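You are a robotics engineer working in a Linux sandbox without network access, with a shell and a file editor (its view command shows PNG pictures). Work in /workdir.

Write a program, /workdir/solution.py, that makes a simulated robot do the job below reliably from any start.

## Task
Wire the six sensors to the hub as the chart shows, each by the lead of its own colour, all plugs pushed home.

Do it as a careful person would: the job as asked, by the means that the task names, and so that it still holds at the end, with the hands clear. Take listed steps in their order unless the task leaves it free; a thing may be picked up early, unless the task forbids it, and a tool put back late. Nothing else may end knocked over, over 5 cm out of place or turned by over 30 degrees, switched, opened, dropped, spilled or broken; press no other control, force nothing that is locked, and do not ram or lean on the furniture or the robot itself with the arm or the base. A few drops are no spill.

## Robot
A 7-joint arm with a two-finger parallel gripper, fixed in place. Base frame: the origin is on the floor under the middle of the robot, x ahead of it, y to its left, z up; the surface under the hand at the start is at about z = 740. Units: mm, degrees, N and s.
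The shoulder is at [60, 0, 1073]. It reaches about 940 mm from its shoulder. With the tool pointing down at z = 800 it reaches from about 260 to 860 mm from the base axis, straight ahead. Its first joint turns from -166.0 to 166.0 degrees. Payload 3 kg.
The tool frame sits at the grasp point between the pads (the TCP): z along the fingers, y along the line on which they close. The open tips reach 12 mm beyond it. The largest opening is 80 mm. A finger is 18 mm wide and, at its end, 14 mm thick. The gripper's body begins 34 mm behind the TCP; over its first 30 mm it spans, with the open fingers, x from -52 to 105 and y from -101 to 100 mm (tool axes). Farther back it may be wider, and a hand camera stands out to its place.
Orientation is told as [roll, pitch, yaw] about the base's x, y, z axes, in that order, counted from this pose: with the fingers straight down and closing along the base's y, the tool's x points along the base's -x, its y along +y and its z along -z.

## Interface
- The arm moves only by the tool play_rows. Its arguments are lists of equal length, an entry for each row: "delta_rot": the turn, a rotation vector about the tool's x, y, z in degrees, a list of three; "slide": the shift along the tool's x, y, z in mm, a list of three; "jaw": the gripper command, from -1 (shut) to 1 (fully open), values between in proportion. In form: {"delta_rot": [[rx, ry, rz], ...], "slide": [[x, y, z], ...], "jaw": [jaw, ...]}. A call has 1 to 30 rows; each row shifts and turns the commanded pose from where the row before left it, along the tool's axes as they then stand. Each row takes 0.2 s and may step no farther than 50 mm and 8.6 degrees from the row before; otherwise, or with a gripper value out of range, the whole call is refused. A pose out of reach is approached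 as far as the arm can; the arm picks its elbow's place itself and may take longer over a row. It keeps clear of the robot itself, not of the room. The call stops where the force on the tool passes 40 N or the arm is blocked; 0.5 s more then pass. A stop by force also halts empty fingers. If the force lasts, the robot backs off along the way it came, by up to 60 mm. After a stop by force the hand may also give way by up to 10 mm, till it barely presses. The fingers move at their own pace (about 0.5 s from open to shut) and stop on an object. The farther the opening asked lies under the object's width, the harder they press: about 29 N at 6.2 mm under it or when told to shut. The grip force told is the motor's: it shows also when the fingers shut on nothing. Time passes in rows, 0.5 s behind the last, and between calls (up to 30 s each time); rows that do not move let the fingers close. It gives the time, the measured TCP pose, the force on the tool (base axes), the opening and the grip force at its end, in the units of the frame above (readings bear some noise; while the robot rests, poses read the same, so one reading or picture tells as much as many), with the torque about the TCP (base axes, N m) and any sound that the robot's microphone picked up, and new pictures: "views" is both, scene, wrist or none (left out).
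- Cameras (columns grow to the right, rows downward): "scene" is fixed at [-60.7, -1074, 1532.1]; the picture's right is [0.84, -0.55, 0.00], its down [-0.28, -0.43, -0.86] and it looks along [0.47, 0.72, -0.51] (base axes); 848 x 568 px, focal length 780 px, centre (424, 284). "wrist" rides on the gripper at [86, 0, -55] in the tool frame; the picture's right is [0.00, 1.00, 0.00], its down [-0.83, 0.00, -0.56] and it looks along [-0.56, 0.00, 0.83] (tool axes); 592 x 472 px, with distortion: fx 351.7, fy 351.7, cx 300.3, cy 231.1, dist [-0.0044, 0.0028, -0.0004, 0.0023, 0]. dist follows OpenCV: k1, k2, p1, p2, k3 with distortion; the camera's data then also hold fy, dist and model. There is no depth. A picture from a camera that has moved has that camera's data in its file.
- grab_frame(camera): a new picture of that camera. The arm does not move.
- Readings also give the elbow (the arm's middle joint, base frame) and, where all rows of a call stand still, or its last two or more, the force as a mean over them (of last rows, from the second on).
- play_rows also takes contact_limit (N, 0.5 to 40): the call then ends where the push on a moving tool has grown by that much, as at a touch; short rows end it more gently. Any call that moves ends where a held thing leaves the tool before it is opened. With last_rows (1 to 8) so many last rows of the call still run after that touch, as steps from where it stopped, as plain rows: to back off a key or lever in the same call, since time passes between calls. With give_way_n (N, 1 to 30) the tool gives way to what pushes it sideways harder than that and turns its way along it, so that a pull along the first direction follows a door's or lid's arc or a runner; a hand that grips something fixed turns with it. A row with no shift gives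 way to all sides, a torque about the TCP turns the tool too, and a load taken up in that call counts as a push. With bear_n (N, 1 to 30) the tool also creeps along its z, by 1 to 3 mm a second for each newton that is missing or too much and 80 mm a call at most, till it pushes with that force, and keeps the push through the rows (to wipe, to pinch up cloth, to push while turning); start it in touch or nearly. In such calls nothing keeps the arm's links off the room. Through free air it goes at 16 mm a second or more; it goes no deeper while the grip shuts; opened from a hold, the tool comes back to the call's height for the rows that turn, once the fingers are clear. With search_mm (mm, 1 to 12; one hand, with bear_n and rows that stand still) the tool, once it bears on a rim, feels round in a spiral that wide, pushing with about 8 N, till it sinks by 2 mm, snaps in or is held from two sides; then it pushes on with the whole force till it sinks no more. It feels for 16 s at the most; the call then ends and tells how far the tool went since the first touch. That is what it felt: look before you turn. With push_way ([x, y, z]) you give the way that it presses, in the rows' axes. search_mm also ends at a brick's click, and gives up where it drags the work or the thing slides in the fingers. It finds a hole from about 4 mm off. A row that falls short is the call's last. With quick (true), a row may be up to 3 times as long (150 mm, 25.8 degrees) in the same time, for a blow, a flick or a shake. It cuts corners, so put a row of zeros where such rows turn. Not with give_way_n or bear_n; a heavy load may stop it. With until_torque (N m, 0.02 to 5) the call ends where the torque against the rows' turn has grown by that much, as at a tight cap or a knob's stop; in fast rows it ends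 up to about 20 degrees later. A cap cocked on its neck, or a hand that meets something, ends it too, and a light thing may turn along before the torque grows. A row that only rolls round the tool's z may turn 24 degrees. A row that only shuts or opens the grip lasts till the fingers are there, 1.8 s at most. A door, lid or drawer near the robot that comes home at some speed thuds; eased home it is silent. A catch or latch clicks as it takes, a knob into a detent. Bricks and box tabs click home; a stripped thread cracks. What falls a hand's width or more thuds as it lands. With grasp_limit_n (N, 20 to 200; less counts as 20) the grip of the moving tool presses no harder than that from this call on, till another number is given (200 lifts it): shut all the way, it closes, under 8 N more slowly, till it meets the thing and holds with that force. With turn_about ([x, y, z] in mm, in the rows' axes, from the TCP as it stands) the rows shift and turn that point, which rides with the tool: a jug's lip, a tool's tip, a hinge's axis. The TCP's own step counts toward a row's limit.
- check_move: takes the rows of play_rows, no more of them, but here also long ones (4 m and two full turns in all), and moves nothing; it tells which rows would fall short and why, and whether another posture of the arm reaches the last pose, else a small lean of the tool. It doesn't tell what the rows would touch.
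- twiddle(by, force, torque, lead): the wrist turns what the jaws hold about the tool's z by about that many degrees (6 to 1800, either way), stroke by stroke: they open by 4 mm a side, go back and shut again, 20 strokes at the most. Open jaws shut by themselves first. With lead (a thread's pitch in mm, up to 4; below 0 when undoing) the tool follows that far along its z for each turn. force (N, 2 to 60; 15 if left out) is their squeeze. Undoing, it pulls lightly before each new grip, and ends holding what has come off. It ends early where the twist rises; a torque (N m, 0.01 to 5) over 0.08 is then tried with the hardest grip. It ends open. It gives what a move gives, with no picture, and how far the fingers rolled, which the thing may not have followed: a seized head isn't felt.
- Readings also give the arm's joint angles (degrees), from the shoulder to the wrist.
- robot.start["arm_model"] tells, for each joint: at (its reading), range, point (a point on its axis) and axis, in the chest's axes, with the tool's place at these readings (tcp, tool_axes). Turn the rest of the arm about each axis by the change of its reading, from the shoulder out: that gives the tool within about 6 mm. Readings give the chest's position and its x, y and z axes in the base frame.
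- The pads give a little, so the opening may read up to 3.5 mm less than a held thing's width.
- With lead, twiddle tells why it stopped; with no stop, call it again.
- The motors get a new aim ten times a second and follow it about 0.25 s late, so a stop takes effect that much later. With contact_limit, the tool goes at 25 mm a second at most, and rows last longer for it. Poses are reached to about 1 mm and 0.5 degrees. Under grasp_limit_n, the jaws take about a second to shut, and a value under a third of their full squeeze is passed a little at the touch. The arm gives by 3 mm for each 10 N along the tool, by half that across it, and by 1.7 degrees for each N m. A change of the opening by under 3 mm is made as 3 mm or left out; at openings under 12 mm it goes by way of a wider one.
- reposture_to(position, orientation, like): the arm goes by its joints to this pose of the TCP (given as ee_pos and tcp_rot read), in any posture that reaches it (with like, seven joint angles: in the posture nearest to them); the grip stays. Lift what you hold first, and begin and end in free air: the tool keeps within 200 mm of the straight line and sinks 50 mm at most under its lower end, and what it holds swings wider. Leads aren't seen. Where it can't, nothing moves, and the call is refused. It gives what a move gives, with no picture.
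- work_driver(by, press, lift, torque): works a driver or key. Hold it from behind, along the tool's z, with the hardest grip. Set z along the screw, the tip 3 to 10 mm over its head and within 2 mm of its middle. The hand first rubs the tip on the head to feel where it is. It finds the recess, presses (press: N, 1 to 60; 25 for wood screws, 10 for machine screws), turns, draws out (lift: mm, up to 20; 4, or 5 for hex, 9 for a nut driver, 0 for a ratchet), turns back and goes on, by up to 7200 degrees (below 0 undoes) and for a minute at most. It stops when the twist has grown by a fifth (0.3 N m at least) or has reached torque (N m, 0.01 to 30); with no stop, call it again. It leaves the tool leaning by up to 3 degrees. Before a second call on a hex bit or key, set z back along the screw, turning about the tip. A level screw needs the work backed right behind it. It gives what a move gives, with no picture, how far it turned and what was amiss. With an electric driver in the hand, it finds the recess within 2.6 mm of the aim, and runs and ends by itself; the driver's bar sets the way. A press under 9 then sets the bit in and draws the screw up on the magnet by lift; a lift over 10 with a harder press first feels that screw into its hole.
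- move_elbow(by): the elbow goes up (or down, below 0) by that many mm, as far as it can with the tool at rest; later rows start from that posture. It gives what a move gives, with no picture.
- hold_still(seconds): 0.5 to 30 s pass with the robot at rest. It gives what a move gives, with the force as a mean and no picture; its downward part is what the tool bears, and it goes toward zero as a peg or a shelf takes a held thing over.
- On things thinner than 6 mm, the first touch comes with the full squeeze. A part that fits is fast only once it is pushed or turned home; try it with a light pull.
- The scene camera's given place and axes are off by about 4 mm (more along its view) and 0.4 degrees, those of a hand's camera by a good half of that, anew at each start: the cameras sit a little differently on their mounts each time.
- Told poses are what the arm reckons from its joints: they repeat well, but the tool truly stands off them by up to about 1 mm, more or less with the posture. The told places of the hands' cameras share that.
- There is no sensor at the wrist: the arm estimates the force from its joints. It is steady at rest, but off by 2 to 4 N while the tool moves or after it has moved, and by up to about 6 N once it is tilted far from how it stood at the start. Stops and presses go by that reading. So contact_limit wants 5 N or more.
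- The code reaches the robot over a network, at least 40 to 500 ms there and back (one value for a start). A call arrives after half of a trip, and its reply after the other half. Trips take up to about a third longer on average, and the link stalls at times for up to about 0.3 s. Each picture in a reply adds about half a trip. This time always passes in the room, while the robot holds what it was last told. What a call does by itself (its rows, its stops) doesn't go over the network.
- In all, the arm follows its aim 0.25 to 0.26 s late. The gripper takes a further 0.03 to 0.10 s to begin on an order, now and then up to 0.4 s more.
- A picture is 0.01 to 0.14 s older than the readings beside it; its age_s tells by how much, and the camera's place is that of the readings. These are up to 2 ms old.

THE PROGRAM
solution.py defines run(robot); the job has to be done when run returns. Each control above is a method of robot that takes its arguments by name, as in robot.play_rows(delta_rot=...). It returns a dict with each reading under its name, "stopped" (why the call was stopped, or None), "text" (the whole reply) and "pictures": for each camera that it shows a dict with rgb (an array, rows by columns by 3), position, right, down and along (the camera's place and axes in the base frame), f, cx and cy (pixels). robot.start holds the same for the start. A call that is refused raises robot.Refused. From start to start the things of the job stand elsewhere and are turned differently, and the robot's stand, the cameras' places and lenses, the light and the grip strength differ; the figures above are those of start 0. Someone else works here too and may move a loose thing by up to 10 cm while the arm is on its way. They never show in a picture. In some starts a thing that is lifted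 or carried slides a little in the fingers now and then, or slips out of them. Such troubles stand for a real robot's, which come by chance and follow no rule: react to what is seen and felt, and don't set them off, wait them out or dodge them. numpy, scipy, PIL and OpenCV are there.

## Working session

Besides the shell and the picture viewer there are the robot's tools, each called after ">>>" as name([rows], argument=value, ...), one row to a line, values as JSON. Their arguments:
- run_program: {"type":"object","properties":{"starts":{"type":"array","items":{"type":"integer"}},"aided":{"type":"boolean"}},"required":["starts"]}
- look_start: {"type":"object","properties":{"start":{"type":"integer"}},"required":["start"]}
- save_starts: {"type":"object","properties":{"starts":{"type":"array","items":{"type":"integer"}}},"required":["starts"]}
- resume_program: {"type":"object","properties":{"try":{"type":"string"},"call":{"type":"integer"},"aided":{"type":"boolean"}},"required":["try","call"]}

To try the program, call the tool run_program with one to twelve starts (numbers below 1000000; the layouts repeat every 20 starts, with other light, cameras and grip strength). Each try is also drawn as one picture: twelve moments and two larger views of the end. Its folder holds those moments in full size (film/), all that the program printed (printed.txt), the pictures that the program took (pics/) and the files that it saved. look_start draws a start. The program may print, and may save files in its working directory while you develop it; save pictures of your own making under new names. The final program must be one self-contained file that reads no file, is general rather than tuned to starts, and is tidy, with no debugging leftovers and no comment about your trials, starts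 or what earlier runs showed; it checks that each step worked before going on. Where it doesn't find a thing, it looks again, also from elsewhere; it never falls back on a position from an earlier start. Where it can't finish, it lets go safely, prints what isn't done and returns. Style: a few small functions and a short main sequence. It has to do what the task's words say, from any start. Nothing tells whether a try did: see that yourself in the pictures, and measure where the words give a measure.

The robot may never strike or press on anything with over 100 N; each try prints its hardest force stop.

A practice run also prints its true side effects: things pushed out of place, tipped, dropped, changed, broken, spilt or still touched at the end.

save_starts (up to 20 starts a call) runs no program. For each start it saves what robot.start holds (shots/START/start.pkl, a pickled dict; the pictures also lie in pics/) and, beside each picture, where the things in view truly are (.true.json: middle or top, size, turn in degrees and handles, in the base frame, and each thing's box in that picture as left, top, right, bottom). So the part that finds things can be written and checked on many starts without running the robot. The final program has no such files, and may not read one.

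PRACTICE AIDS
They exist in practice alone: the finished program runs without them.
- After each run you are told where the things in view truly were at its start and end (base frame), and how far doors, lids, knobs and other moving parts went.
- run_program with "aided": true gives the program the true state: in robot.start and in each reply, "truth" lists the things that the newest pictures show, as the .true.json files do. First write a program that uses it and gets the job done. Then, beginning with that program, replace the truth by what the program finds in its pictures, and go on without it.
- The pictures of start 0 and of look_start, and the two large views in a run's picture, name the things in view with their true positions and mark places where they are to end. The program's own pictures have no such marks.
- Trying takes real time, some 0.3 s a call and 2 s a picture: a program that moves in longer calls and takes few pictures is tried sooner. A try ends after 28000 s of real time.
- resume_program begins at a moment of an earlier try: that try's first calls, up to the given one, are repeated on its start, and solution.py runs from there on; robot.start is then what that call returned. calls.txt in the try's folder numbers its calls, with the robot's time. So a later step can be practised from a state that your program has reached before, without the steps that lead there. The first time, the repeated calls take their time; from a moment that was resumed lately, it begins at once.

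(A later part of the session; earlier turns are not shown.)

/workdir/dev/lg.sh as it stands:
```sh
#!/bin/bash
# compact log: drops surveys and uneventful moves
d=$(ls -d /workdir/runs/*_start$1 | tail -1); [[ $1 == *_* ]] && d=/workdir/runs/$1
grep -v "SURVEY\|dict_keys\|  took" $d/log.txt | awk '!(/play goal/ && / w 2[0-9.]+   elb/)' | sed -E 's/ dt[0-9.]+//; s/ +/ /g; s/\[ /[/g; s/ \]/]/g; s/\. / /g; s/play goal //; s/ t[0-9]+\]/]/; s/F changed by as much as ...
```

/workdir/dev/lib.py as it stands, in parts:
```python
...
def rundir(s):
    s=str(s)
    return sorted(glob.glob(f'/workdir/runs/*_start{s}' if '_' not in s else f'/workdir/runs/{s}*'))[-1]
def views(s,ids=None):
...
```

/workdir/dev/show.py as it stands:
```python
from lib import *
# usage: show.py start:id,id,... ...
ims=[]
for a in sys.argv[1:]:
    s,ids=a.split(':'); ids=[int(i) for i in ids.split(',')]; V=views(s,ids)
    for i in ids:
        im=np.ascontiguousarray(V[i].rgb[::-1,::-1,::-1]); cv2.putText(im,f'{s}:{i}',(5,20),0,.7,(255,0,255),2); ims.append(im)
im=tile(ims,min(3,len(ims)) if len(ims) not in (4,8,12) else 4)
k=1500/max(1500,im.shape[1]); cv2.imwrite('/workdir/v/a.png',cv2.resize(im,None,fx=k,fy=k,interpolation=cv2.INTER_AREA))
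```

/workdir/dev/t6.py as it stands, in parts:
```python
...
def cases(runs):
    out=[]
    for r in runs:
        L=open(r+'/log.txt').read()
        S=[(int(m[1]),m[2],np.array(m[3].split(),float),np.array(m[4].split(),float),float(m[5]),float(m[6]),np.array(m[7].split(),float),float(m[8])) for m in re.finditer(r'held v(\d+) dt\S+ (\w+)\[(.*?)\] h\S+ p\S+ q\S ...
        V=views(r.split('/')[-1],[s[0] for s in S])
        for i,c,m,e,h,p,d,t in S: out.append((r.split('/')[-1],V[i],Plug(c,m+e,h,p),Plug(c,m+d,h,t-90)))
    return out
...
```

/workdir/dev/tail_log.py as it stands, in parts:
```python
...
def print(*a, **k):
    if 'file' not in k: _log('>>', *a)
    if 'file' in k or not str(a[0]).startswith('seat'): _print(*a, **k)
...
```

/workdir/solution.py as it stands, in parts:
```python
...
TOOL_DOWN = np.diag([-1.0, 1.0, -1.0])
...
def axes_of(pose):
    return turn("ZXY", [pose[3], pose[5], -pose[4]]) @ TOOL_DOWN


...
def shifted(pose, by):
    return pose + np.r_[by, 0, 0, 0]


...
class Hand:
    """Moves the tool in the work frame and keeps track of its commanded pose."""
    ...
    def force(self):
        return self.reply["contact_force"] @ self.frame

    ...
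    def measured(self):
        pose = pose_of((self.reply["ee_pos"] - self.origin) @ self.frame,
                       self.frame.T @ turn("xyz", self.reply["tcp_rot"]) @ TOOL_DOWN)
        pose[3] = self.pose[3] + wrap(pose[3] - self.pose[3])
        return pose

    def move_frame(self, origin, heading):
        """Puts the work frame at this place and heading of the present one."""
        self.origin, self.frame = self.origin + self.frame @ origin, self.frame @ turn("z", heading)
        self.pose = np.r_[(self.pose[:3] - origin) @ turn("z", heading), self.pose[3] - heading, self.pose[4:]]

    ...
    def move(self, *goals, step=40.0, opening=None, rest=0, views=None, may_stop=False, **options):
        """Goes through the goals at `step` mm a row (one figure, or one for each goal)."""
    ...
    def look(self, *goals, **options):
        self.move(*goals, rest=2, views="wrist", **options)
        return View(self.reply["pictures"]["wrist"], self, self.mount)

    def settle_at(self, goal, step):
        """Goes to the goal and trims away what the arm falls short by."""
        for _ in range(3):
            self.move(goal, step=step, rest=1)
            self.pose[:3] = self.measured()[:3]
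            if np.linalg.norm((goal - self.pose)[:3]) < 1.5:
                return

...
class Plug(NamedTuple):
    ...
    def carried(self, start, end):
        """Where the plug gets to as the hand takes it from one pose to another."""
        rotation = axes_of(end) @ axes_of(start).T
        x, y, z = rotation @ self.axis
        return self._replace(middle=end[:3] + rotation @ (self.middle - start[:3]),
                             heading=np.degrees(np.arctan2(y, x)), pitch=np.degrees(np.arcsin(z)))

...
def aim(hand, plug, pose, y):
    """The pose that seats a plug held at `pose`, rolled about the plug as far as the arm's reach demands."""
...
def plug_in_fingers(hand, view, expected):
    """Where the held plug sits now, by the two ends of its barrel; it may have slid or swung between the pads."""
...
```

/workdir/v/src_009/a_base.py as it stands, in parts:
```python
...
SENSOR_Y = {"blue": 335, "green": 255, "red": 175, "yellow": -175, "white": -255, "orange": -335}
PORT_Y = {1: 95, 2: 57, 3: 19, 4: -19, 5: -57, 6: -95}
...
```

```bash
cd /workdir && grep "rig " runs/009_start*/log.txt | sed 's/runs.009_//; s/.log.txt//'; cat > dev/t11.py <<'E'
from lib import *
import re
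for s in sys.argv[2:]:
    s=sys.argv[1]+'_start'+s; V=views(s); L=open(rundir(s)+'/log.txt').read()
    seat={}
    for v in V.values():
        if v.id<10: continue
        for t in v.truth or []:
            if 'plug' in t['name']:
                m=(np.array(t['centre'])-v.origin)@v.frame
                for y in [*SENSOR_Y.values(),*PORT_Y.values()]:
                    d=m-[-16,y,42]
                    if np.linalg.norm(d)<4.5: seat.setdefault(y,[]).append(d)
    print(s,' '.join(f"{y}{np.median(d,0)}" for y,d in sorted(seat.items()) if y in(-335,-255,-175,-95,19,175,335)).replace('  ',' '))
    H=np.array([[float(x) for x in m.split()] for m in re.findall(r'held.*TRUE d\[(.*?)\]',L)]); E=np.array([[float(x) for x in m.split()] for m in re.findall(r'held.*exp d \[(.*?)\]',L)])
    print('    held true d',np.median(H,0),'exp d',np.median(E,0))
print(t)
E
python3 dev/t11.py 009 1 2 3 6 8 10 11 13 15 17 18; python3 dev/show.py 18:88,89,97,116,117,125
```

```text
start1:[7 t21] rig [597.4 357.7 740.3] 45.0 mount [ 0.   0.   1.3  0.1  0.  -0. ]
start10:[7 t19] rig [632.  321.9 740.8] 45.04 mount [-0.5 -0.7 -2.9  0.1  0.2  0.1]
start11:[7 t21] rig [703.4 321.1 740.3] 45.0 mount [ 2.   0.1  1.7  0.  -0.3  0. ]
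start13:[7 t20] rig [668.7 425.5 739.6] 44.89 mount [ 2.4  1.   2.8  0.1 -0.   0.4]
start15:[7 t20] rig [668.  426.7 740.3] 45.03 mount [ 2.2  0.3 -0.5 -0.1 -0.1  0.2]
start16:[7 t20] rig [703.8 321.5 740.8] 45.06 mount [ -3.4  -0.3 -10.2  -0.    0.4   0. ]
start17:[7 t21] rig [633.4 321.6 740.7] 44.97 mount [-2.6 -0.8  1.4 -0.1  0.1  0.1]
start18:[7 t20] rig [598.2 355.5 740. ] 44.88 mount [-0.4  1.8 -1.5 -0.1  0.1 -0.2]
start2:[7 t20] rig [668.  426.7 739.7] 45.02 mount [ 2.1 -0.   6.3  0.1  0.1  0.1]
start3:[7 t20] rig [703.4 321.2 740.7] 45.0 mount [ 2.3 -1.3  2.4 -0.  -0.  -0. ]
start6:[7 t21] rig [595.6 357.2 740.8] 45.08 mount [ 3.1 -0.8 -0.4  0.2 -0.2 -0.1]
start8:[7 t22] rig [597.7 427.1 740.2] 45.04 mount [-1.3 -0.5 -1.6  0.  -0.1 -0.1]
009_start1 -255[-0.9 1.6 -0. ] -175[-1.8 2.9 -0. ] -95[ 0.2 1.4 -1. ] 19[-1.5 0.5 -0. ] 175[-0.4 1.5 -0. ] 335[-0.8 1.3 -0. ]
    held true d [-0.7  1.1 -0.8] exp d [ 0.   0.3 -0.2]
009_start2 -255[0.5 0.7 0.3] -175[ 0.5 1.3 -0.7] -95[ 0.6 0.5 -0.7] 19[0.6 1. 0.3] 175[ 0.7 0.6 -0.7] 335[0.7 0.4 0.3]
    held true d [0.2 0.9 0.1] exp d [ 0.   0.3 -0.5]
009_start3 -255[ 0.  0.6 -0.7] -175[ 0.7 0.5 -0.7] -95[ 0.  0.4 -0.7] 19[ 0.7 0.2 -0.7] 175[ 0.  0.5 -0.7] 335[ 0.  0.3 -0.7]
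    held true d [-0.1  0.  -0.8] exp d [ 0.  -0.3 -0.1]
009_start6 -255[ 0.3 -1.4 -0.8] -175[ 1.1 -1.5 -0.8] -95[ 0.5 -1.6 -0.8] 19[ 1.3 -1.8 -0.8] 175[ 1.6 -2.2 -0.8] 335[ 1.1 -1.7 -0.8]
    held true d [ 0.2 -1.8 -1.3] exp d [ 0.  -1.2 -0.7]
009_start8 -255[-0.3 0.9 -0.2] -175[ 0.5 0.8 -0.2] -95[-0.2 0.7 -0.2] 19[ 0.6 0.5 -0.2] 175[-0.  0.8 -0.2] 335[ 0.1 0.6 -0.2]
    held true d [-0.3  0.9 -0.2] exp d [0.  0.4 0. ]
009_start10 -255[ 0.3 -0.9 -0.8] -175[ 0.4 -0.3 -1.8] -95[ 0.4 -1.1 -0.8] 19[ 0.5 -0.6 -0.8] 175[ 0.6 -1. -0.8] 335[ 0.8 -1.2 -0.8]
    held true d [ 0.1 -0.3 -1.2] exp d [ 0.  -0.6 -0.4]
009_start11 -255[-1.3 0.6 -0.3] -175[ 0.1 -0.2 -0.3] -95[ 0.1 0.4 -0.3] 19[ 0.8 0.3 -0.3] 175[ 0.1 0.6 -1.3] 335[ 0.1 0.4 -0.3]
    held true d [-0.5  0.  -0.7] exp d [ 0.   0.  -0.2]
009_start13 -255[1.5 1.9 0.4] -175[ 1.3 2.5 -0.6] -95[1.2 1.7 0.4] 19[1. 2.3 0.4] 175[0.7 1.9 0.4] 335[ 0.4 1.7 -0.6]
    held true d [0.3 2.2 0.1] exp d [0.  0.3 0.3]
009_start15 -255[ 0.6 0.7 -0.3] -175[ 0.6 1.3 -0.3] -95[ 0.7 0.5 -0.3] 19[ 0.  0.3 -1.3] 175[ 0.8 0.6 -1.3] 335[ 0.9 0.4 -0.3]
    held true d [ 0.1  0.3 -0.6] exp d [ 0.   0.3 -0.5]
009_start17 -255[-0.1 0.3 -0.7] -175[-0.2 0.9 -0.7] -95[-0.2 0.1 -0.7] 19[-1. -0. -0.7] 175[-0.4 0.2 -0.7] 335[-1.2 0.7 -0.7]
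    held true d [-1.1  0.6 -0.8] exp d [ 0.   0.3 -0.6]
009_start18 -255[-0.9 1.6 -0. ] -175[-1.8 2.9 -0. ] -95[ 0.2 1.4 -1. ] 19[-1.5 0.5 -0. ] 175[-0.4 1.5 -0. ] 335[-0.8 1.3 -0. ]
    held true d [-0.7  1.1 -0.8] exp d [ 0.   0.3 -0.2]
{'name': 'orange lead', 'centre': [657.0, 119.0, 761.0], 'corners': [[715.0, 14.0, 764.0], [782.0, 69.0, 782.0], [609.0, 284.0, 781.0], [591.0, 243.0, 770.0]], 'top_z': 783.0}
```

View /workdir/v/a.png

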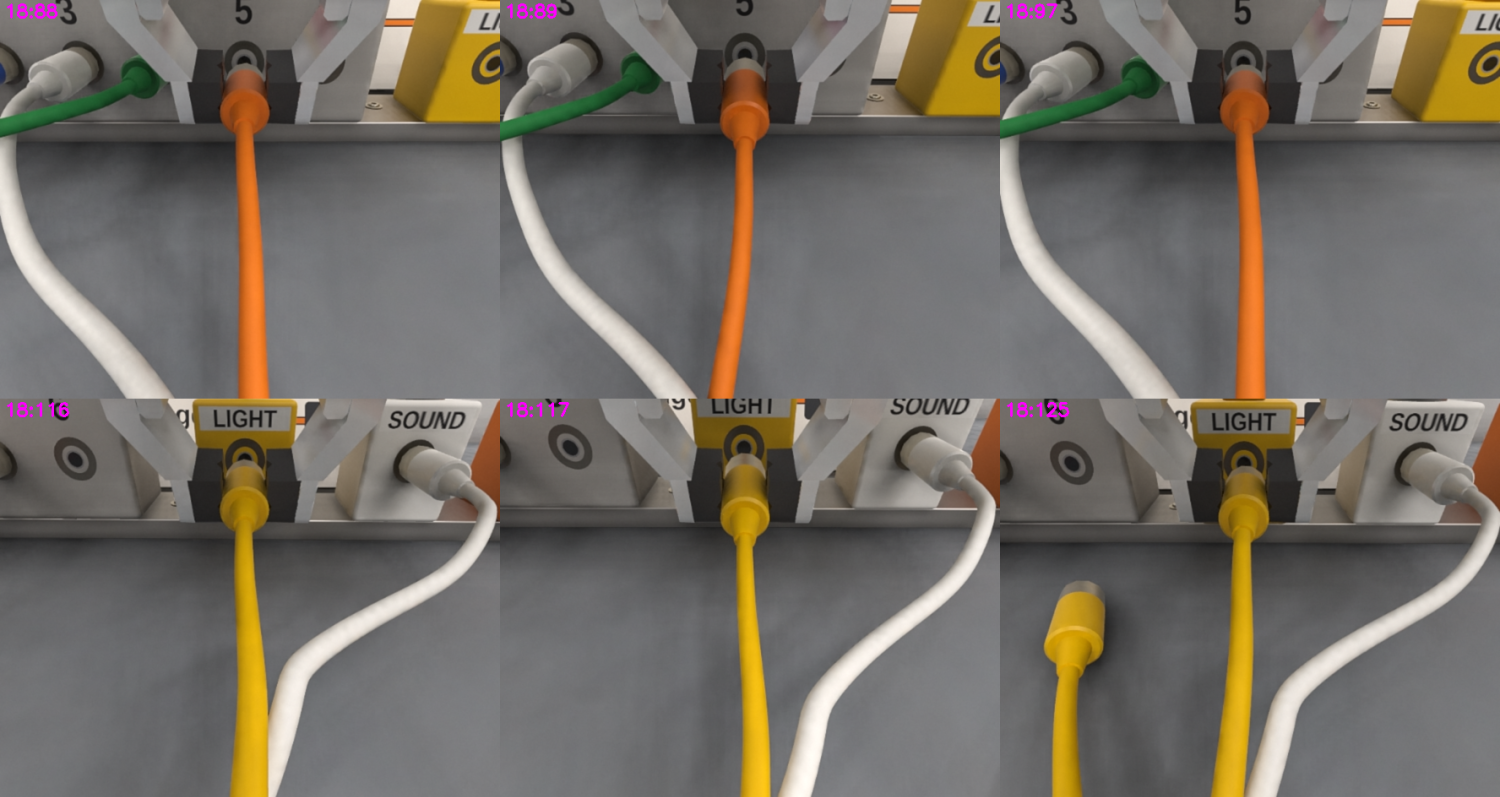

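```bash
cd /workdir && sed -i "s#f'/workdir/runs/{s}\*'#f'/workdir/runs/{s}'#" dev/lib.py; grep -n "pop\|thud" runs/009_start*/log.txt | sed -E 's/runs.009_//; s/.log.txt//; s/ +/ /g' | cut -c1-190; echo; dev/lg.sh 13 150 | sed -E 's/ elb [0-9]+//' | sed -n '22,62p'; echo; dev/lg.sh 10 150 | sed -E 's/ elb [0-9]+//' | grep -v "seat" | awk '/HOME yellow -95/{f=1} f' | head -22
```

```text
start1:83:[153 t411] play goal [-171.3 30.6 78. 0. 5.9 0. ] off [ 0.2 -0.3 0.4 -0.2 0.3 -0.1] F [ 0.5 -1.9 0.1] w 3.8 pop elb 1353
start10:152:[275 t678] play goal [ -33.2 -255.3 78. -0.8 19.6 0. ] off [-0. 0.2 0.2 -0.1 -0.2 0. ] F [0.8 0.7 0. ] w 13.6 pop elb 1133
start13:59:[108 t267] play goal [-226. -70.1 78. 0. 5.9 0. ] off [-0.9 0.2 -0.6 -0.5 0. 0. ] F [-0.9 0.8 -0.5] w 3.4 pop elb 1308
start18:238:[428 t1181] play goal [-204. 0. 275. 0. 0. 0.] off [ 0.2 0.1 -0.6 -0.2 -0.2 0. ] F [-1.1 0.4 -0.1] w 80.0 thud elb 1326
start2:66:[125 t319] play goal [-204. -280. 275. 0. 0. 0.] off [-1.1 0.3 -0.1 0.1 0.3 0.1] F [-0.6 -0.4 -0.8] w 80.1 pop elb 1331
start2:127:[234 t608] play goal [-50. 77.1 16.2 -3.1 18.3 0. ] off [-2. 0.9 4.9 -0.2 -0. -0.6] F [-4. 2.5 3.1] w 27.9 row 30: F changed by as much as was asked; t pop elb 1217

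[59] held v34 red[-46.2 95.7 40.4] h0.2 p6.5 q0.84 exp d [0 -0.3 0.6] h0.2 p-0.0 TRUE d[-3 1.9 1.] h1 t93 w 13.7
[59] >> the red plug sits askew in the fingers.
[61] [-78 95.7 18.9 -0 15.2 0.] off [0.3 0.3 0.3 -0.2 0 -0.2] F [3 -1.1 1.] w 13.7
[63] LAID red [-100.8 96 103 -0.2 15.2 -0.1]
[66] JOB white[-102.3 89.3 7.4] h-9.2 p0.0 q0.92 -> 19
[69] site v38 white[-107.5 86 16.6] h-10.0 p2.5 q0.88 TRUE d[0.5 1.6 -0.2] h-10 t94 24 2409 45
[69] grip cost0.4 [-112.9 86.9 20.1 -10 21.5 0.] 28 True [0 0 1.5]
[75] held v42 white[-46.4 19 42.2] h-0.1 p3.3 q0.71 exp d [-0 -0.3 0.3] h-0.1 p0.1 TRUE d[0.3 2.2 -0.7] h0 t93 w 13.7
[77] [-13.5 18.7 46.4 0 15.7 0.] off [-6.5 0.3 0.5 0.1 -0.3 -0.1] F [-20.1 4.6 5.6] w 13.7 snap
[78] HOME white 19
[83] JOB white[-102 -101.9 7.4] h-27.4 p-0.0 q0.96 -> -255
[86] site v46 white[-103.3 -102.8 8.4] h-27.9 p-0.4 q0.98 TRUE d[0.8 2.3 -0.] h-28 t90 31 1605 36
[86] grip cost0.0 [-108.8 -99.8 15.2 -27.9 18.6 0.] 28 True [0 0 1.5]
[92] held v50 white[-45.9 -254.8 42.] h0.1 p0.6 q0.70 exp d [-0 -0 0.5] h0.1 p0.0 TRUE d[0.3 1.7 0.4] h0 t90 w 13.7
[94] [-15.1 -255 49.2 0 18.5 0.] off [-6.4 -0.1 0.1 0.2 -0.3 0.3] F [-22.5 5.9 3.] w 13.7 snap
[95] HOME white -255
[100] JOB red[-49.5 75.8 7.4] h72.5 p-0.0 q0.96 -> 95
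[103] site v54 red[-51.2 74.3 9.6] h67.3 p-8.4 q0.96 TRUE d[0.7 2 -0.1] h67 t83 29 1546 36
[103] grip cost19.8 [-150.7 8 22.7 -21.5 6 0.] 16 False [0 0 1.5]
[105] [-150.7 8 22.7 -21.5 6 0.] off [0.2 0.1 -0.7 0.1 -0.1 0.] F [-0.4 -1.8 -0.3] w 16.3
[108] [-226 -70.1 78 0 5.9 0.] off [-0.9 0.2 -0.6 -0.5 0 0.] F [-0.9 0.8 -0.5] w 3.4 pop
[109] [-235 -70.1 17.9 0 5.9 0.] off [-0.2 -0.2 -0.3 -0 0.1 -0.1] F [2 -1.4 -0.5] w 3.4
[111] LAID red [-244.2 -70 102.8 0 6 -0.]
[114] JOB red[-93.4 -48.2 7.4] h18.0 p-0.0 q0.97 -> 95
[117] site v61 red[-94.8 -49 8.9] h16.4 p-4.9 q0.96 TRUE d[1.4 1.5 -0.5] h16 t87 24 3203 45
[117] grip cost15.7 [-96.3 -52.6 14.8 16.4 14.1 0.] 28 True [9 -30.7 18.]
[123] held v65 red[-45.7 94.7 40.9] h0.1 p2.3 q0.88 exp d [-0 0.3 0.8] h0.1 p0.1 TRUE d[0.1 2.2 0.5] h0 t93 w 14.1
[125] [-11.6 95.3 48.8 0 16.7 0.] off [-6.7 -0.7 -0.2 0 -0.5 0.1] F [-22.6 -0.6 4.5] w 14.1 snap
[126] HOME red 95
[131] JOB red[-37.8 -29.3 7.4] h-23.3 p-0.0 q0.98 -> 175
[134] site v69 red[-38.1 -29.8 8.1] h-23.5 p0.2 q0.96 TRUE d[1.2 2.3 0.3] h-23 t90 26 1833 36
[134] grip cost1.8 [-45.4 -30.4 15.3 -13.5 19.2 0.] 31 True [0 0 1.5]
[136] [-45.4 -30.4 15.3 -13.5 19.2 0.] off [-0.3 -0.1 0.8 0.3 0 0.2] F [-0.1 0.8 0.6] w 31.2
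[140] held v73 red[-45.6 175.1 42.5] h-0.3 p5.9 q0.85 exp d [0 0.3 -1.2] h-0.3 p-0.0 TRUE d[-0.2 2.4 -0.1] h15 t95 w 13.7
[142] [-15 175.3 49.7 -0 13.1 0.] off [-6.6 -0.3 -0.2 -0.1 -0.4 0.] F [-18 -2 4.] w 13.7 snap
[143] HOME red 175
[148] JOB blue[-125.6 151.4 7.4] h-35.7 p-0.0 q0.98 -> 57
[151] site v77 blue[-126.1 151 8.1] h-35.9 p-0.7 q0.98 TRUE d[-0.2 2.3 0.3] h-36 t90 31 973 54
[151] grip cost14.2 [-159.1 176.4 13.9 -40.7 6 0.] 16 False [0 0 1.5]
[153] [-159.1 176.4 13.9 -40.7 6 0.] off [0.2 0.7 0.4 0 0.1 0.] F [-0.4 0.2 -0.1] w 15.6
[157] [-202 153.5 17.9 0 6 0.] off [0 -0.2 0.4 0.1 -0 -0.] F [1.1 -0.8 -0.7] w 3.4

[240] HOME yellow -95
[249] [-13.9 -19 45.8 -0 19 0.] off [-7 -1.2 -0.6 -0.2 -0.7 0.1] F [-26.7 -1.9 5.3] w 13.8
[259] [-13.9 255 45.8 -0 19 0.] off [-6.7 -0.9 0 -0.1 -0.4 -0.2] F [-22.4 -6.1 3.7] w 13.8
[268] JOB white[11.9 -261.3 7.4] h-0.8 p0.1 q0.56 -> -255
[271] site v133 white[-16.4 -255.5 42.] h-0.8 p0.6 q0.54 TRUE d[0.7 -0.4 -0.9] h-0 t90 34 1554 99
[271] grip cost0.0 [-21.7 -255.5 45.8 -0.8 19.6 0.] 28 True [0 0 1.5]
[275] [-33.2 -255.3 78 -0.8 19.6 0.] off [-0 0.2 0.2 -0.1 -0.2 0.] F [0.8 0.7 0.] w 13.6 pop
[277] held v137 white[-45.9 -254.6 43.3] h-0.1 p32.7 q0.35 exp d [0 -0.6 -1.5] h-0.1 p0.2 TRUE d[3.3 0.1 -18.1] h-5 t61 w 13.6
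[277] >> the white plug sits askew in the fingers.
[279] [-78 -235.2 19.3 0 19 0.] off [11.8 0 13.8 0.3 0.1 -0.2] F [0.6 -0.6 0.] w 13.6 row 11: LIM t
[281] LAID white [-90.9 -235.4 102.9 0.3 19.1 -0.2]
[284] JOB white[-34.7 -256.7 7.4] h-23.1 p0.0 q0.96 -> -255
[287] site v141 white[-34.5 -256.9 7.7] h-24.2 p2.0 q0.95 TRUE d[-0.3 0.3 -0.5] h-23 t90 31 1633 99
[287] grip cost9.2 [-46 -255.8 15.7 -14.2 26 0.] 31 True [0 0 1.5]
[289] [-46 -255.8 15.7 -14.2 26 0.] off [-0.1 0.1 0.7 -0.3 0.2 0.] F [-0.8 -0.5 1.9] w 31.5
[293] held v145 white[-45.3 -255.4 45.3] h0.1 p-1.0 q0.41 exp d [0 0.6 -3.5] h0.1 p0.1 TRUE d[1.4 0.9 -5.1] h1 t88 w 13.8
[295] [-20.1 -254.4 47.4 0 25.3 0.] off [-12.3 -1.1 -5.8 0.4 -1.5 0.2] F [-32.5 6.5 -0.5] w 13.8
[298] held v146 white[-45.3 -253.7 39.4] h0.2 p-1.2 q0.38 exp d [0 -1.2 2.3] h0.2 p-0.2 TRUE d[-5 -0.1 -1.2] h2 t99 w 13.8
[300] [-18.8 -255.6 49.5 -0 26.3 0.] off [-11.2 -0.6 -5.3 0.1 -0.8 0.3] F [-34.2 7.4 -3.5] w 13.8
[303] held v147 white[-45.7 -255.6 43.4] h-0.1 p6.1 q0.49 exp d [0 -0.3 -1.6] h-0.1 p0.2 TRUE d[-5.3 -0.3 -1.2] h2 t111 w 13.6
[305] [-19.3 -255.9 47.1 -0 20.4 0.] off [-8.2 -0.6 -3.7 0.1 -0.7 0.1] F [-25.5 5.7 0.9] w 13.6
[306] [-27.7 -255.9 47.1 -0 20.4 0.] off [-0.4 -0.4 -3.9 -0.2 -0.4 -0.1] F [-2.1 -1.3 -4.3] w 13.6
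```

```bash
cd /workdir && dev/lg.sh 1 150 | sed -E 's/ elb [0-9]+//' | grep -v "snap$" | sed -n '26,66p'; echo; dev/lg.sh 2 150 | sed -E 's/ elb [0-9]+//' | grep -v "snap$" | awk '/^\[10[0-9]\]/{f=1} f' | head -14;  dev/lg.sh 2 150 | sed -E 's/ elb [0-9]+//' | grep -v "snap$" | awk '/^\[2[0-9][0-9]\]/{f=1} f' | head -42
```

```text
[71] [-91 30.4 103 34 6.1 -0.2] off [-1.1 1.6 -4.7 0 -0 0.] F [0 -0.1 1.2] w 34.9
[74] JOB blue[-161.7 160.2 7.4] h-29.7 p-0.0 q0.98 -> 57
[77] site v44 blue[-162.3 160.5 7.6] h-29.6 p-0.5 q0.98 TRUE d[-1.2 -0.8 0.1] h-30 t90 28 2052 36
[77] grip cost1.5 [-167.7 164.1 15.2 -39.6 18.5 0.] 31 True [0 0 1.5]
[79] [-167.7 164.1 15.2 -39.6 18.5 0.] off [0 -0.2 0.4 -0 0.1 -0.1] F [-0.7 -0 0.1] w 31.0
[83] held v48 blue[-46.2 57.1 41.7] h-0.3 p0.1 q0.89 exp d [-0 -0.9 -0.2] h-0.3 p0.1 TRUE d[0.2 -0.7 0.] h-1 t90 w 13.7
[86] HOME blue 57
[91] JOB green[-57.5 357.6 7.4] h15.3 p-0.0 q0.99 -> 255
[94] site v52 green[-57.8 357.4 7.8] h15.3 p-0.4 q0.99 TRUE d[-1 -1.2 -1.1] h15 t90 25 1319 45
[94] grip cost2.3 [-61.2 356.5 15.2 15.3 18.6 0.] 28 True [7.7 2.1 1.5]
[100] held v56 green[-45.9 255.5 41.1] h0.2 p1.2 q0.72 exp d [-0 -0 0.3] h0.2 p0.1 TRUE d[-1.6 0.2 -0.5] h1 t91 w 13.9
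[102] [-11.7 255 50.6 -0 17.7 0.] off [-8.6 -0.6 -0.3 -0.4 0.1 -0.2] F [-3.1 -1.4 0.] w 13.9 row 13: F passed its limit at 40 N (the read
[105] held v57 green[-46 256 42.8] h0.0 p0.2 q0.76 exp d [-0 -0.6 -0.3] h0.0 p-0.3 TRUE d[-1.4 -0.2 -0.1] h0 t89 w 13.9
[107] [-10.2 254.4 50.3 0 17.2 0.] off [-10.4 -0 0.4 -0.1 0.2 0.1] F [-0.4 1.1 0.6] w 13.9 row 13: F passed its limit at 40 N (the read
[110] held v58 green[-46 255.2 41.7] h0.0 p-0.3 q0.79 exp d [0 0.3 0.2] h0.0 p-0.3 TRUE d[-1.5 -0.8 0.] h0 t89 w 13.9
[113] HOME green 255
[118] JOB blue[-121.8 222.8 7.4] h34.2 p0.0 q0.99 -> 335
[121] site v62 blue[-122.3 222.8 7.8] h33.6 p-0.8 q0.99 TRUE d[-1.5 -0.9 -0.1] h34 t90 31 2345 54
[121] grip cost0.2 [-127.7 219.2 15.2 33.6 18.2 0.] 28 True [0 0 1.5]
[127] held v66 blue[-46.1 335.5 42.] h-0.1 p2.2 q0.78 exp d [-0 -0.9 0.2] h-0.1 p0.1 TRUE d[-1.4 -0.5 -0.3] h0 t92 w 13.9
[130] HOME blue 335
[135] JOB red[-62.7 39.2 7.4] h60.0 p-0.0 q1.00 -> 95
[138] site v70 red[-66.8 37.8 11.8] h52.7 p-15.9 q0.97 TRUE d[-0.5 -1.2 -0.2] h57 t74 32 2452 63
[138] grip cost17.4 [-71.8 31.9 21.2 32.7 8.1 0.] 35 True [-31.3 6.8 18.]
[140] [-71.8 31.9 21.2 32.7 8.1 0.] off [-2.4 -1.2 4.7 -0.1 0 -0.4] F [-3.1 0.1 2.5] w 34.7 row 25: LIM t
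[140] >> the fingers met something beside the red plug.
[145] JOB red[-48 24.2 7.4] h53.9 p-0.0 q0.99 -> 95
[148] site v77 red[-51.1 23.4 9.9] h49.6 p-9.4 q0.96 TRUE d[-0.6 -1 -0.3] h51 t81 13 3525 63
[148] grip cost25.3 [-90.4 -23 16.1 22.2 6 0.] 26 False [7.4 3 1.5]
[153] [-171.3 30.6 78 0 5.9 0.] off [0.2 -0.3 0.4 -0.2 0.3 -0.1] F [0.5 -1.9 0.1] w 3.8 pop
[154] [-180.3 30.6 17.9 0 5.9 0.] off [0.5 -0.1 -0.4 -0.1 0.3 -0.1] F [0.6 -1.6 -0.5] w 3.8
[156] LAID red [-189 30.6 102.8 -0.1 6.1 -0.1]
[159] JOB orange[-59.2 -107.3 7.4] h5.1 p-0.0 q1.00 -> -57
[162] site v84 orange[-60.1 -106.9 7.8] h5.5 p-0.3 q1.00 24 1690 54
[162] grip cost2.0 [-66.6 -107.6 15.2 5.5 18.7 0.] 28 True [15.9 1.5 1.5]
[168] held v88 orange[-46.1 -56.4 42.1] h-0.1 p3.4 q0.86 exp d [-0 -0.6 -0.3] h-0.1 p0.2 w 13.9
[171] HOME orange -57
[176] JOB yellow[-30.5 -334.6 7.4] h32.8 p-0.0 q0.99 -> -175
[179] site v92 yellow[-31.5 -334.2 7.7] h32.5 p-1.1 q0.99 TRUE d[-1.1 -0.5 -1.] h33 t90 29 1336 63
[179] grip cost6.1 [-40.6 -338.6 15.6 12.5 22.9 0.] 35 True [0 0 1.5]
[181] [-40.6 -338.6 15.6 12.5 22.9 0.] off [-0.1 -0.2 0.1 0.2 -0.1 0.2] F [-0.4 -1.4 0.9] w 34.7

[105] held v57 orange[-46.1 -335.9 41.9] h-0.2 p3.9 q0.71 exp d [0 0.6 0.2] h-0.2 p0.1 w 13.8
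[108] HOME orange -335
[113] JOB white[-17.7 -115.8 7.4] h-31.6 p0.0 q1.00 -> -255
[116] site v61 white[-18.5 -115.9 7.3] h-30.9 p-1.4 q0.89 TRUE d[-0.5 0.9 -0.1] h-32 t90 29 1815 54
[116] grip cost20.1 [-74.9 -93.3 13.9 26.4 6 0.] 26 False [7.1 -14.3 18.]
[122] [-138.5 -149.7 17.9 -0 6 0.] off [0.8 0 0.2 0.3 -0.2 0.] F [1.5 1.6 0.6] w 3.3
[124] LAID white [-146.9 -149.7 103 -0.1 5.9 0.]
[125] [-204 -280 275 0 0 0.] off [-1.1 0.3 -0.1 0.1 0.3 0.1] F [-0.6 -0.4 -0.8] w 80.1 pop
[127] JOB blue[-137.1 222.1 7.4] h29.9 p-0.0 q0.96 -> 335
[130] site v68 blue[-137.4 222.2 8.1] h29.5 p-1.5 q0.94 TRUE d[0.4 0.1 0.2] h30 t90 31 1718 54
[130] grip cost7.2 [-143.2 218.3 15.5 39.5 22.5 0.] 31 True [-29.3 -24.2 1.5]
[132] [-143.2 218.3 15.5 39.5 22.5 0.] off [-0.3 -0.4 -0.4 0.1 0.1 -0.2] F [0.1 0.4 0.1] w 31.2
[136] held v72 blue[-46.1 334.5 43.4] h-0.0 p0.1 q0.61 exp d [0 0.3 -1.4] h-0.0 p0.1 TRUE d[2.5 0.9 -0.1] h-0 t93 w 13.5
[139] HOME blue 335
[202] JOB orange[-69.3 -129.2 7.4] h-2.1 p-0.0 q1.00 -> -57
[205] site v106 orange[-69.4 -129.1 7.7] h-2.4 p-0.6 q0.95 28 1034 72
[205] grip cost0.3 [-75.9 -128.8 15.2 -2.4 18.4 0.] 28 True [0 0 1.5]
[211] held v110 orange[-46.3 -57 42.2] h-0.0 p1.1 q0.90 exp d [0 0.6 -0.1] h-0.0 p0.0 w 13.5
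[214] HOME orange -57
[219] JOB red[-42.8 76.8 7.4] h-3.0 p-0.0 q0.91 -> 175
[222] site v114 red[-43.5 76.3 7.9] h-2.7 p-2.2 q0.71 TRUE d[-0.2 0.3 0.4] h-4 t90 9 5421 81
[222] grip cost13.6 [-52.6 76.8 15.1 -2.7 16.8 0.] 28 True [2.3 47.9 18.]
[224] [-52.9 76.8 16.1 -2.7 16.8 0.] off [-2.9 28.4 17.6 0.4 0.2 0.3] F [2.2 5.4 1.8] w 27.6 row 19: LIM t
[224] >> the fingers met something beside the red plug.
[229] JOB red[-42.9 76.8 7.4] h-4.1 p-0.0 q0.91 -> 175
[232] site v121 red[-43.3 76.7 8.1] h-3.1 p-0.7 q0.85 TRUE d[0.3 0.6 0.2] h-3 t90 12 5459 81
[232] grip cost17.8 [-49.6 77 15.2 -3.1 18.3 0.] 28 True [2.6 47.9 18.]
[234] [-50 77.1 16.2 -3.1 18.3 0.] off [-2 0.9 4.9 -0.2 -0 -0.6] F [-4 2.5 3.1] w 27.9 row 30: LIM t pop
[234] >> the fingers met something beside the red plug.
[239] JOB red[-42.6 77 7.4] h-1.9 p-0.0 q0.94 -> 95
[242] site v128 red[-43.4 76.9 7.7] h-2.1 p-1.6 q0.87 TRUE d[0.4 0.4 -0.4] h-2 t90 24 5408 81
[242] grip cost18.4 [-164.4 62.6 13.9 15.5 6 0.] 16 False [0 0 1.5]
[244] [-164.4 62.6 13.9 15.5 6 0.] off [-0.3 0.2 0.4 0.2 -0.1 -0.2] F [-0.4 0.2 2.] w 15.9
[248] [-196.2 134.1 17.8 -0 5.7 0.] off [-0 -0.1 0.2 0.1 0.2 -0.1] F [-1.4 -0.1 1.2] w 3.3
[250] LAID red [-204.9 134.1 103 0 5.8 -0.1]
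[253] JOB red[-94.2 68.5 7.4] h-39.3 p0.0 q0.74 -> 175
[256] site v135 red[-95.4 68.1 9.1] h-39.7 p-4.8 q0.73 TRUE d[0.1 0.7 0.1] h-39 t85 27 4605 81
[256] grip cost19.0 [-196.9 131.3 13.9 -3.1 6 0.] 16 False [0 0 1.5]
[258] [-196.9 131.3 13.9 -3.1 6 0.] off [-0.4 -0.2 1 -0.1 -0.2 -0.] F [-0.4 -0.8 1.] w 16.2
[262] [-198.5 155.2 17.8 0 5.8 0.] off [0.3 0.3 -0.4 0.1 -0.1 0.] F [-0.1 0.6 0.2] w 3.0
[264] LAID red [-207.2 155.5 103.1 0 5.7 0.]
[267] JOB red[-40.3 58.2 7.4] h5.1 p-0.1 q0.51 -> 95
[270] site v142 red[-41.3 59.1 9.1] h3.4 p-3.6 q0.51 TRUE d[-0.2 -0.2 0.2] h2 t85 24 5496 99
[270] grip cost24.0 [-172.3 67.7 13.9 -11.7 6 0.] 16 False [0 0 1.5]
[272] [-172.3 67.7 13.9 -11.7 6 0.] off [-0.2 -0.6 0 -0.1 0.2 0.] F [-1.3 -0.1 0.8] w 15.9
[276] [-264.6 11.9 17.9 0 6.1 0.] off [-0 -0.1 -0.1 0.3 0 0.1] F [-0.1 -0.8 -0.3] w 3.0
[278] LAID red [-273.8 11.6 102.9 0.2 6.1 0.1]
[281] JOB yellow[-61 -386.3 7.4] h12.5 p-0.0 q0.99 -> -175
[284] site v149 yellow[-61.3 -386.2 7.3] h12.9 p-0.2 q0.96 TRUE d[-0.2 -0.3 -0.] h13 t90 25 1341 81
[284] grip cost5.7 [-68.8 -386.6 15.6 -7.1 23.8 0.] 35 True [0 0 1.5]
[286] [-68.8 -386.6 15.6 -7.1 23.8 0.] off [-0.2 0.5 -0 -0.1 0.2 0.1] F [0.3 1.1 0.2] w 34.2
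[290] held v153 yellow[-46.6 -175 42.3] h-0.0 p-2.8 q0.49 exp d [-0 0.3 -0.5] h-0.0 p-0.1 TRUE d[0.8 0.5 -0.] h-0 t91 w 13.8
[293] HOME yellow -175
[298] JOB red[-133.1 28.9 7.4] h5.7 p-0.0 q0.96 -> 95
[301] site v157 red[-133.8 28.9 7.9] h5.9 p-0.4 q0.97 TRUE d[0.3 0.4 0.4] h6 t90 25 2824 90
[301] grip cost2.5 [-140.2 28.2 15.2 5.9 18.6 0.] 28 True [15.9 1.6 18.]
```

```bash
cd /workdir && grep "HOME\|pop" runs/009_start2/log.txt | cut -c1-40 | tr '\n' ';'; python3 dev/show.py 2:62,64,65 18:206,208,209
```

```text
[23 t65]   HOME red 95;[40 t106]   HOME blue 57;[57 t150]   HOME green 255;[74 t190]   HOME white 19;[91 t231]   HOME orange -57;[108 t275]   HOME orange -335;[125 t319]     play goal [-204. -280.  2;[139 t358]   HOME blue 335;[156 t399]   HOME white -255;[173 t441]   HOME green -19;[214 t545]   HOME orange -57;[234 t608]     play goal [-50.   77.1  1;[293 t770]   HOME yellow -175;[310 t811]   HOME red 95;[327 t855]   HOME yellow -95;[358 t936]   HOME red 175;
```

View /workdir/v/a.png

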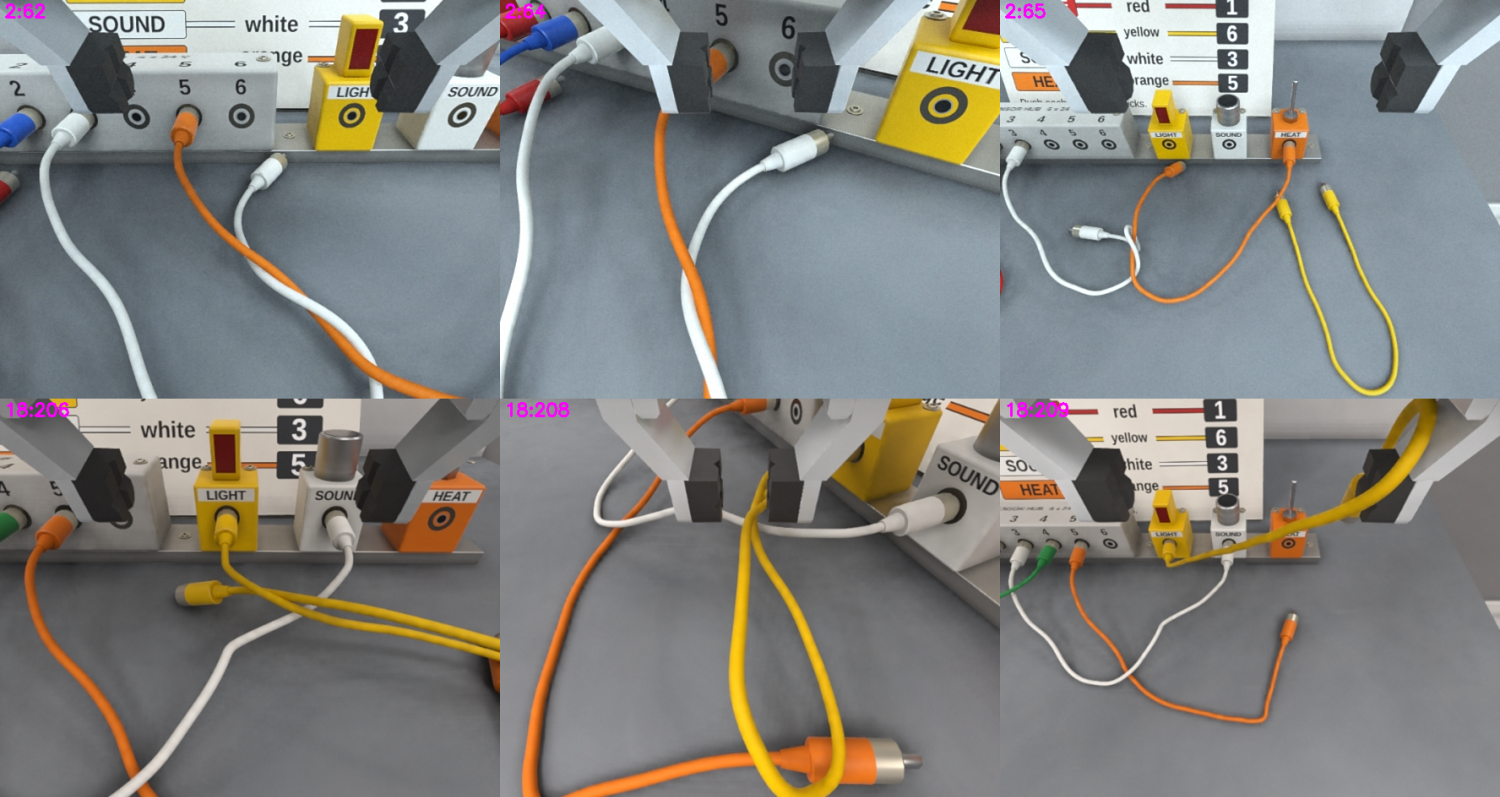

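```bash
cd /workdir && cat > /tmp/tail.py <<'E'

def run(robot):
    np.set_printoptions(precision=1, suppress=True, linewidth=200)
    hand = Hand(robot)
    hand.move_frame(np.array([703.8, 321.5, 0.8]), 45.06)
    hand.mount = np.array([-3.4,-0.3,-10.2,0,0.4,0])
    def st(n): print(n, round(hand.reply['t'],1), hand.measured(), hand.reply['joint angles'], hand.reply['elbow'][2], 'out of reach' in hand.reply['text'])
    def rp(pose):
        pos = hand.origin + hand.frame @ pose[:3]
        rot = Rotation.from_matrix(hand.frame @ axes_of(pose) @ TOOL_DOWN).as_euler("xyz", degrees=True)
        b = np.degrees(np.arctan2(pos[1], pos[0]-60))
        hand.reply = robot.reposture_to(position=pos.tolist(), orientation=rot.tolist(), like=[b, -10, 0, 135, 0, 55, b - rot[2]])
        hand.pose = hand.measured()
    hand.move(np.array([-204, 280, 275, 0, 0, 0.]), may_stop=True); st('stuck')
    try:
        hand.reply = robot.move_elbow(by=200); hand.pose = hand.measured(); st('elbow'); print(hand.reply['text'][-300:])
    except robot.Refused as e: print(e)
    rp(np.array([-240, 160, 275, 0, 0, 0.])); st('rep'); print(hand.reply['text'][-300:])
    for p in ([-204,280,275,0,0,0],[-204,-280,275,0,0,0],[-100,-330,110,0,20,0],[-60,0,110,0,20,0],[-60,330,110,0,20,0],[-150,200,90,0,20,0],[-220,200,90,0,20,0],[-204,0,275,0,0,0],
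              [-220,200,90,60,20,0],[-204,0,275,0,0,0],[-220,200,90,-60,20,0],[-204,0,275,0,0,0],[-300,200,90,0,20,0],[-204,0,275,0,0,0],[-300,100,90,0,6,0],[-204,0,275,0,0,0],
              [-150,330,90,-110,6,0],[-204,0,275,0,0,0],[-150,-330,90,120,6,0],[-204,0,275,0,0,0]):
        hand.move(np.array(p,float), may_stop=True); st('')
E
cat src/*.py /tmp/tail.py > solution.py
```

```text
(no output)
```

>>> resume_program(try="009_start16", call=87)

```text
start 16: the program ran to its end; ended at 303 s after 23 calls; force stops 0; side effects: none; picture: runs/011_start16/film.png
truly, at the start (base frame, mm): blue lead middle [414.0, 364.0, 743.0]; blue plug middle [512.0, 446.0, 747.0], turned -64.0 degrees; blue plug middle [540.0, 388.0, 747.0], turned -64.0 degrees; green lead middle [332.0, 413.0, 745.0]; green plug middle [373.0, 521.0, 748.0], turned 167.0 degrees; green plug middle [428.0, 495.0, 747.0], turned 128.0 degrees; red lead middle [516.0, 293.0, 743.0]; red plug middle [609.0, 381.0, 747.0], turned -61.0 degrees; red plug middle [640.0, 325.0, 747.0], turned -61.0 degrees; yellow lead middle [657.0, -76.0, 742.0]; yellow plug middle [702.0, 43.0, 747.0], turned -35.0 degrees; yellow plug middle [755.0, 6.0, 747.0], turned -35.0 degrees; white lead middle [590.0, 138.0, 743.0]; white plug middle [679.0, 231.0, 747.0], turned -58.0 degrees; white plug middle [713.0, 177.0, 747.0], turned -58.0 degrees; orange lead middle [724.0, 86.0, 743.0]
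truly, at the end (base frame, mm): blue lead middle [426.0, 270.0, 745.0]; blue plug middle [465.0, 414.0, 748.0], turned -20.0 degrees; blue plug middle [474.0, 348.0, 748.0], turned -4.0 degrees; green lead middle [332.0, 413.0, 745.0]; green plug middle [373.0, 521.0, 748.0], turned 167.0 degrees; green plug middle [428.0, 495.0, 747.0], turned 128.0 degrees; red lead middle [492.0, 330.0, 754.0]; red plug middle [575.0, 393.0, 748.0], turned 105.0 degrees; red plug middle [568.0, 434.0, 782.0], turned 135.0 degrees; yellow lead middle [662.0, -75.0, 743.0]; yellow plug middle [724.0, 37.0, 748.0], turned -40.0 degrees; yellow plug middle [758.0, 5.0, 748.0], turned -34.0 degrees; white lead middle [592.0, 193.0, 753.0]; white plug middle [679.0, 324.0, 782.0], turned -45.0 degrees; white plug middle [714.0, 176.0, 748.0], turned -58.0 degrees; orange lead middle [774.0, 55.0, 755.0]
, -13.2, 2.1, 142.1, 0.8, 51.0, -9.7] 1399.0 False
cp_rot: [0.1, -0.1, 45.3]
contact_force: [0.0, 0.2, 0.3]
moment: [0.03, -0.1, -0.12]
grip_width: 79.9
grip_force: 0.0
joint angles: [34.1, -13.2, 2.1, 142.1, 0.8, 51.0, -9.7]
elbow: [65.1, 7.1, 1399.0]
chest position: [0.3, 0.0, 1073.0]
chest axes: [[1.0, 0.0, 0.0], [0.0, 1.0, 0.0], [0.0, 0.0, 1.0]]
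 249.2 [-203.6  280.1  275.    -0.5   -0.    -0.2] [39.7, -7.4, 11.4, 135.7, 1.6, 51.6, 5.5] 1396.9 False
 252.6 [-204.7 -280.6  275.8   -0.4    0.     0.1] [7.4, 29.8, -11.5, 85.2, 6.4, 65.8, -50.0] 1307.0 False
 254.6 [-100.7 -330.2  110.4   -0.2   19.8    0. ] [-0.7, 56.6, -0.2, 67.6, 20.8, 43.6, -59.3] 1177.8 False
 257.7 [-60.7  -1.1 108.9   0.2  20.   -0.1] [24.7, 32.1, 1.1, 114.6, 22.8, 15.6, -40.9] 1296.9 False
 260.3 [-60.7 329.7 109.2   0.2  20.   -0.2] [72.2, 29.4, -15.8, 123.0, 15.9, 9.5, -0.9] 1309.0 False
 261.7 [-150.1  198.9   89.5    0.3   20.2   -0.1] [41.9, 21.1, 3.2, 141.7, 19.4, -3.1, -20.3] 1337.9 False
 263.5 [-219.8  200.8   89.7   -0.3   20.    -0.2] [33.2, 15.0, 12.3, 154.3, 19.8, -9.5, -20.4] 1357.1 False
 265.5 [-204.2   -0.1  275.2    0.1   -0.     0.2] [27.4, 0.6, -8.0, 126.3, 0.3, 53.2, -26.0] 1387.8 False
 268.3 [-220.2  200.6   90.3   60.    20.    -0.1] [33.2, 13.3, 8.6, 144.9, 52.0, 20.2, -112.5] 1361.8 False
 271.3 [-203.5   -0.1  274.8   -0.2   -0.1    0. ] [29.5, 0.7, -9.9, 126.2, 0.0, 53.2, -25.4] 1388.1 False
 273.9 [-219.1  199.6   90.3  -60.2   19.9   -0.1] [54.1, 13.5, -13.9, 145.5, -53.5, 16.6, 107.1] 1362.1 False
 276.7 [-204.     0.3  275.1    0.1    0.2    0.3] [28.0, 0.6, -8.5, 126.4, 0.5, 53.0, -26.1] 1388.0 False
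 279.8 [-300.5  200.2   89.3    0.2   19.6   -0.3] [53.6, 11.0, -0.9, 147.6, 128.2, -3.3, -121.3] 1368.0 False
 282.9 [-204.4   -0.1  274.7   -0.3   -0.     0. ] [24.8, 0.6, -5.3, 126.5, 0.1, 52.9, -25.4] 1388.0 False
 284.7 [-300.7  100.3   89.9   -0.2    5.9   -0.2] [27.7, 6.3, 0.1, 158.7, 9.4, 9.3, -26.3] 1377.9 False
 286.7 [-203.3   -0.1  275.7    0.1   -0.2   -0.1] [23.9, 0.8, -4.3, 126.1, -0.1, 53.2, -25.5] 1387.9 False
 290.3 [-149.3  329.9   90.8 -110.5    6.    -0.2] [77.7, 24.7, -20.4, 126.1, 6.2, 34.3, 119.0] 1327.9 False
 294.0 [-203.4   -0.3  274.8    0.4    0.2    0.1] [48.8, 0.7, -29.4, 126.4, 0.7, 52.7, -26.5] 1388.1 False
 298.6 [-148.6 -329.5   89.9  119.9    6.    -0.1] [3.9, 66.0, -11.2, 48.8, 12.3, 71.9, -170.7] 1127.1 False
 303.2 [-204.1   -0.1  274.5    0.1   -0.2    0. ] [48.5, 0.8, -29.1, 126.3, 0.4, 53.1, -26.0] 1388.0 False
```

```bash
cd /workdir && head -12 runs/011_start16/printed.txt | cut -c1-200; cat > /tmp/tail.py <<'E'

def run(robot):
    np.set_printoptions(precision=1, suppress=True, linewidth=200)
    hand = Hand(robot)
    hand.move_frame(np.array([703.8, 321.5, 0.8]), 45.06); hand.opening = 0.0
    hand.mount = np.array([-3.4,-0.3,-10.2,0,0.4,0])
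    plug = Plug('red', np.array([-46, 173.7, 42.7]), 0, 1.6); held_at = hand.measured(); y=175
    for aside, up, mode in ((0,0,'s'),(0,-1.2,'p'),(0,1.2,'p'),(1.2,0,'p'),(-1.2,0,'p'),(0,-2,'p'),(0,2,'p'),(2,0,'p'),(-2,0,'p'),(0,-3,'f'),(3,0,'f'),(-2,3,'f'),(0,-4.5,'f')):
        ready = shifted(aim(hand, plug, held_at, y), [-30, 0, -5])
        view = hand.look(ready, step=12)
        plug = plug_in_fingers(hand, view, plug.carried(held_at, hand.measured()))
        held_at = hand.measured()
        true = aim(hand, plug, held_at, y); home = shifted(true, [0, aside, up])
        hand.settle_at(shifted(home, [-16, 0, 0]), step=6)
        print('==', aside, up, mode, true, hand.force); hand.sounds=''
        if mode == 's':
            for x in (-10,-8,-6,-5,-4,-3,-2,-1,0,1,2,3,4,5,3,1,-1,-2,-3,-4,-5,-6,-7,-8,-9):
                hand.move(shifted(home,[x,0,0]), step=2, rest=1); print(x, (hand.measured()-home)[0].round(1), hand.force[0].round(1), hand.reply.get('heard') or '', end='; ')
            print()
        else:
            hand.move(shifted(home,[-5.5,0,0]), step=2, rest=2); print('  probe', hand.measured()-true, hand.force)
        if mode == 'f':
            t=hand.reply['t']
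            hand.move(shifted(home,[-10,0,0]), step=2)
            hand.move(rest=3, bear_n=19, search_mm=5, push_way=(np.array([1.,0,0]) @ axes_of(hand.pose)).tolist(), may_stop=True)
            print('  search', round(hand.reply['t']-t,1), hand.measured()-true, hand.pose-true, hand.force, {k:v for k,v in hand.reply.items() if k not in robot.start})
            hand.pose = hand.measured()
        hand.move(np.r_[home[0]-16, hand.pose[1:]], step=2, may_stop=True)
E
cat src/*.py /tmp/tail.py > solution.py
```

```text
stuck 242.7 [-268.6  162.7  156.5    0.1   13.7    0.2] [86.2, 21.8, -63.8, 133.4, -130.9, -32.5, 120.0] 1353.2 True
elbow 243.6 [-268.7  162.6  156.5    0.1   13.7    0.2] [86.1, 21.8, -63.8, 133.4, -130.9, -32.5, 119.9] 1353.2 True
[-0.08, -0.19, -0.13]
grip_width: 79.9
grip_force: 0.0
joint angles: [86.1, 21.8, -63.8, 133.4, -130.9, -32.5, 119.9]
elbow: [144.1, 145.8, 1353.2]
out of reach, approached as far as the arm can: row 1
chest position: [0.3, 0.0, 1073.0]
chest axes: [[1.0, 0.0, 0.0], [0.0, 1.0, 0.0], [0.0, 0.0, 1.0]]
rep 247.8 [-240.2  160.1  275.     0.2    0.1    0.1] [34.1, -13.2, 2.1, 142.1, 0.8, 51.0, -9.7] 1399.0 False
cp_rot: [0.1, -0.1, 45.3]
```

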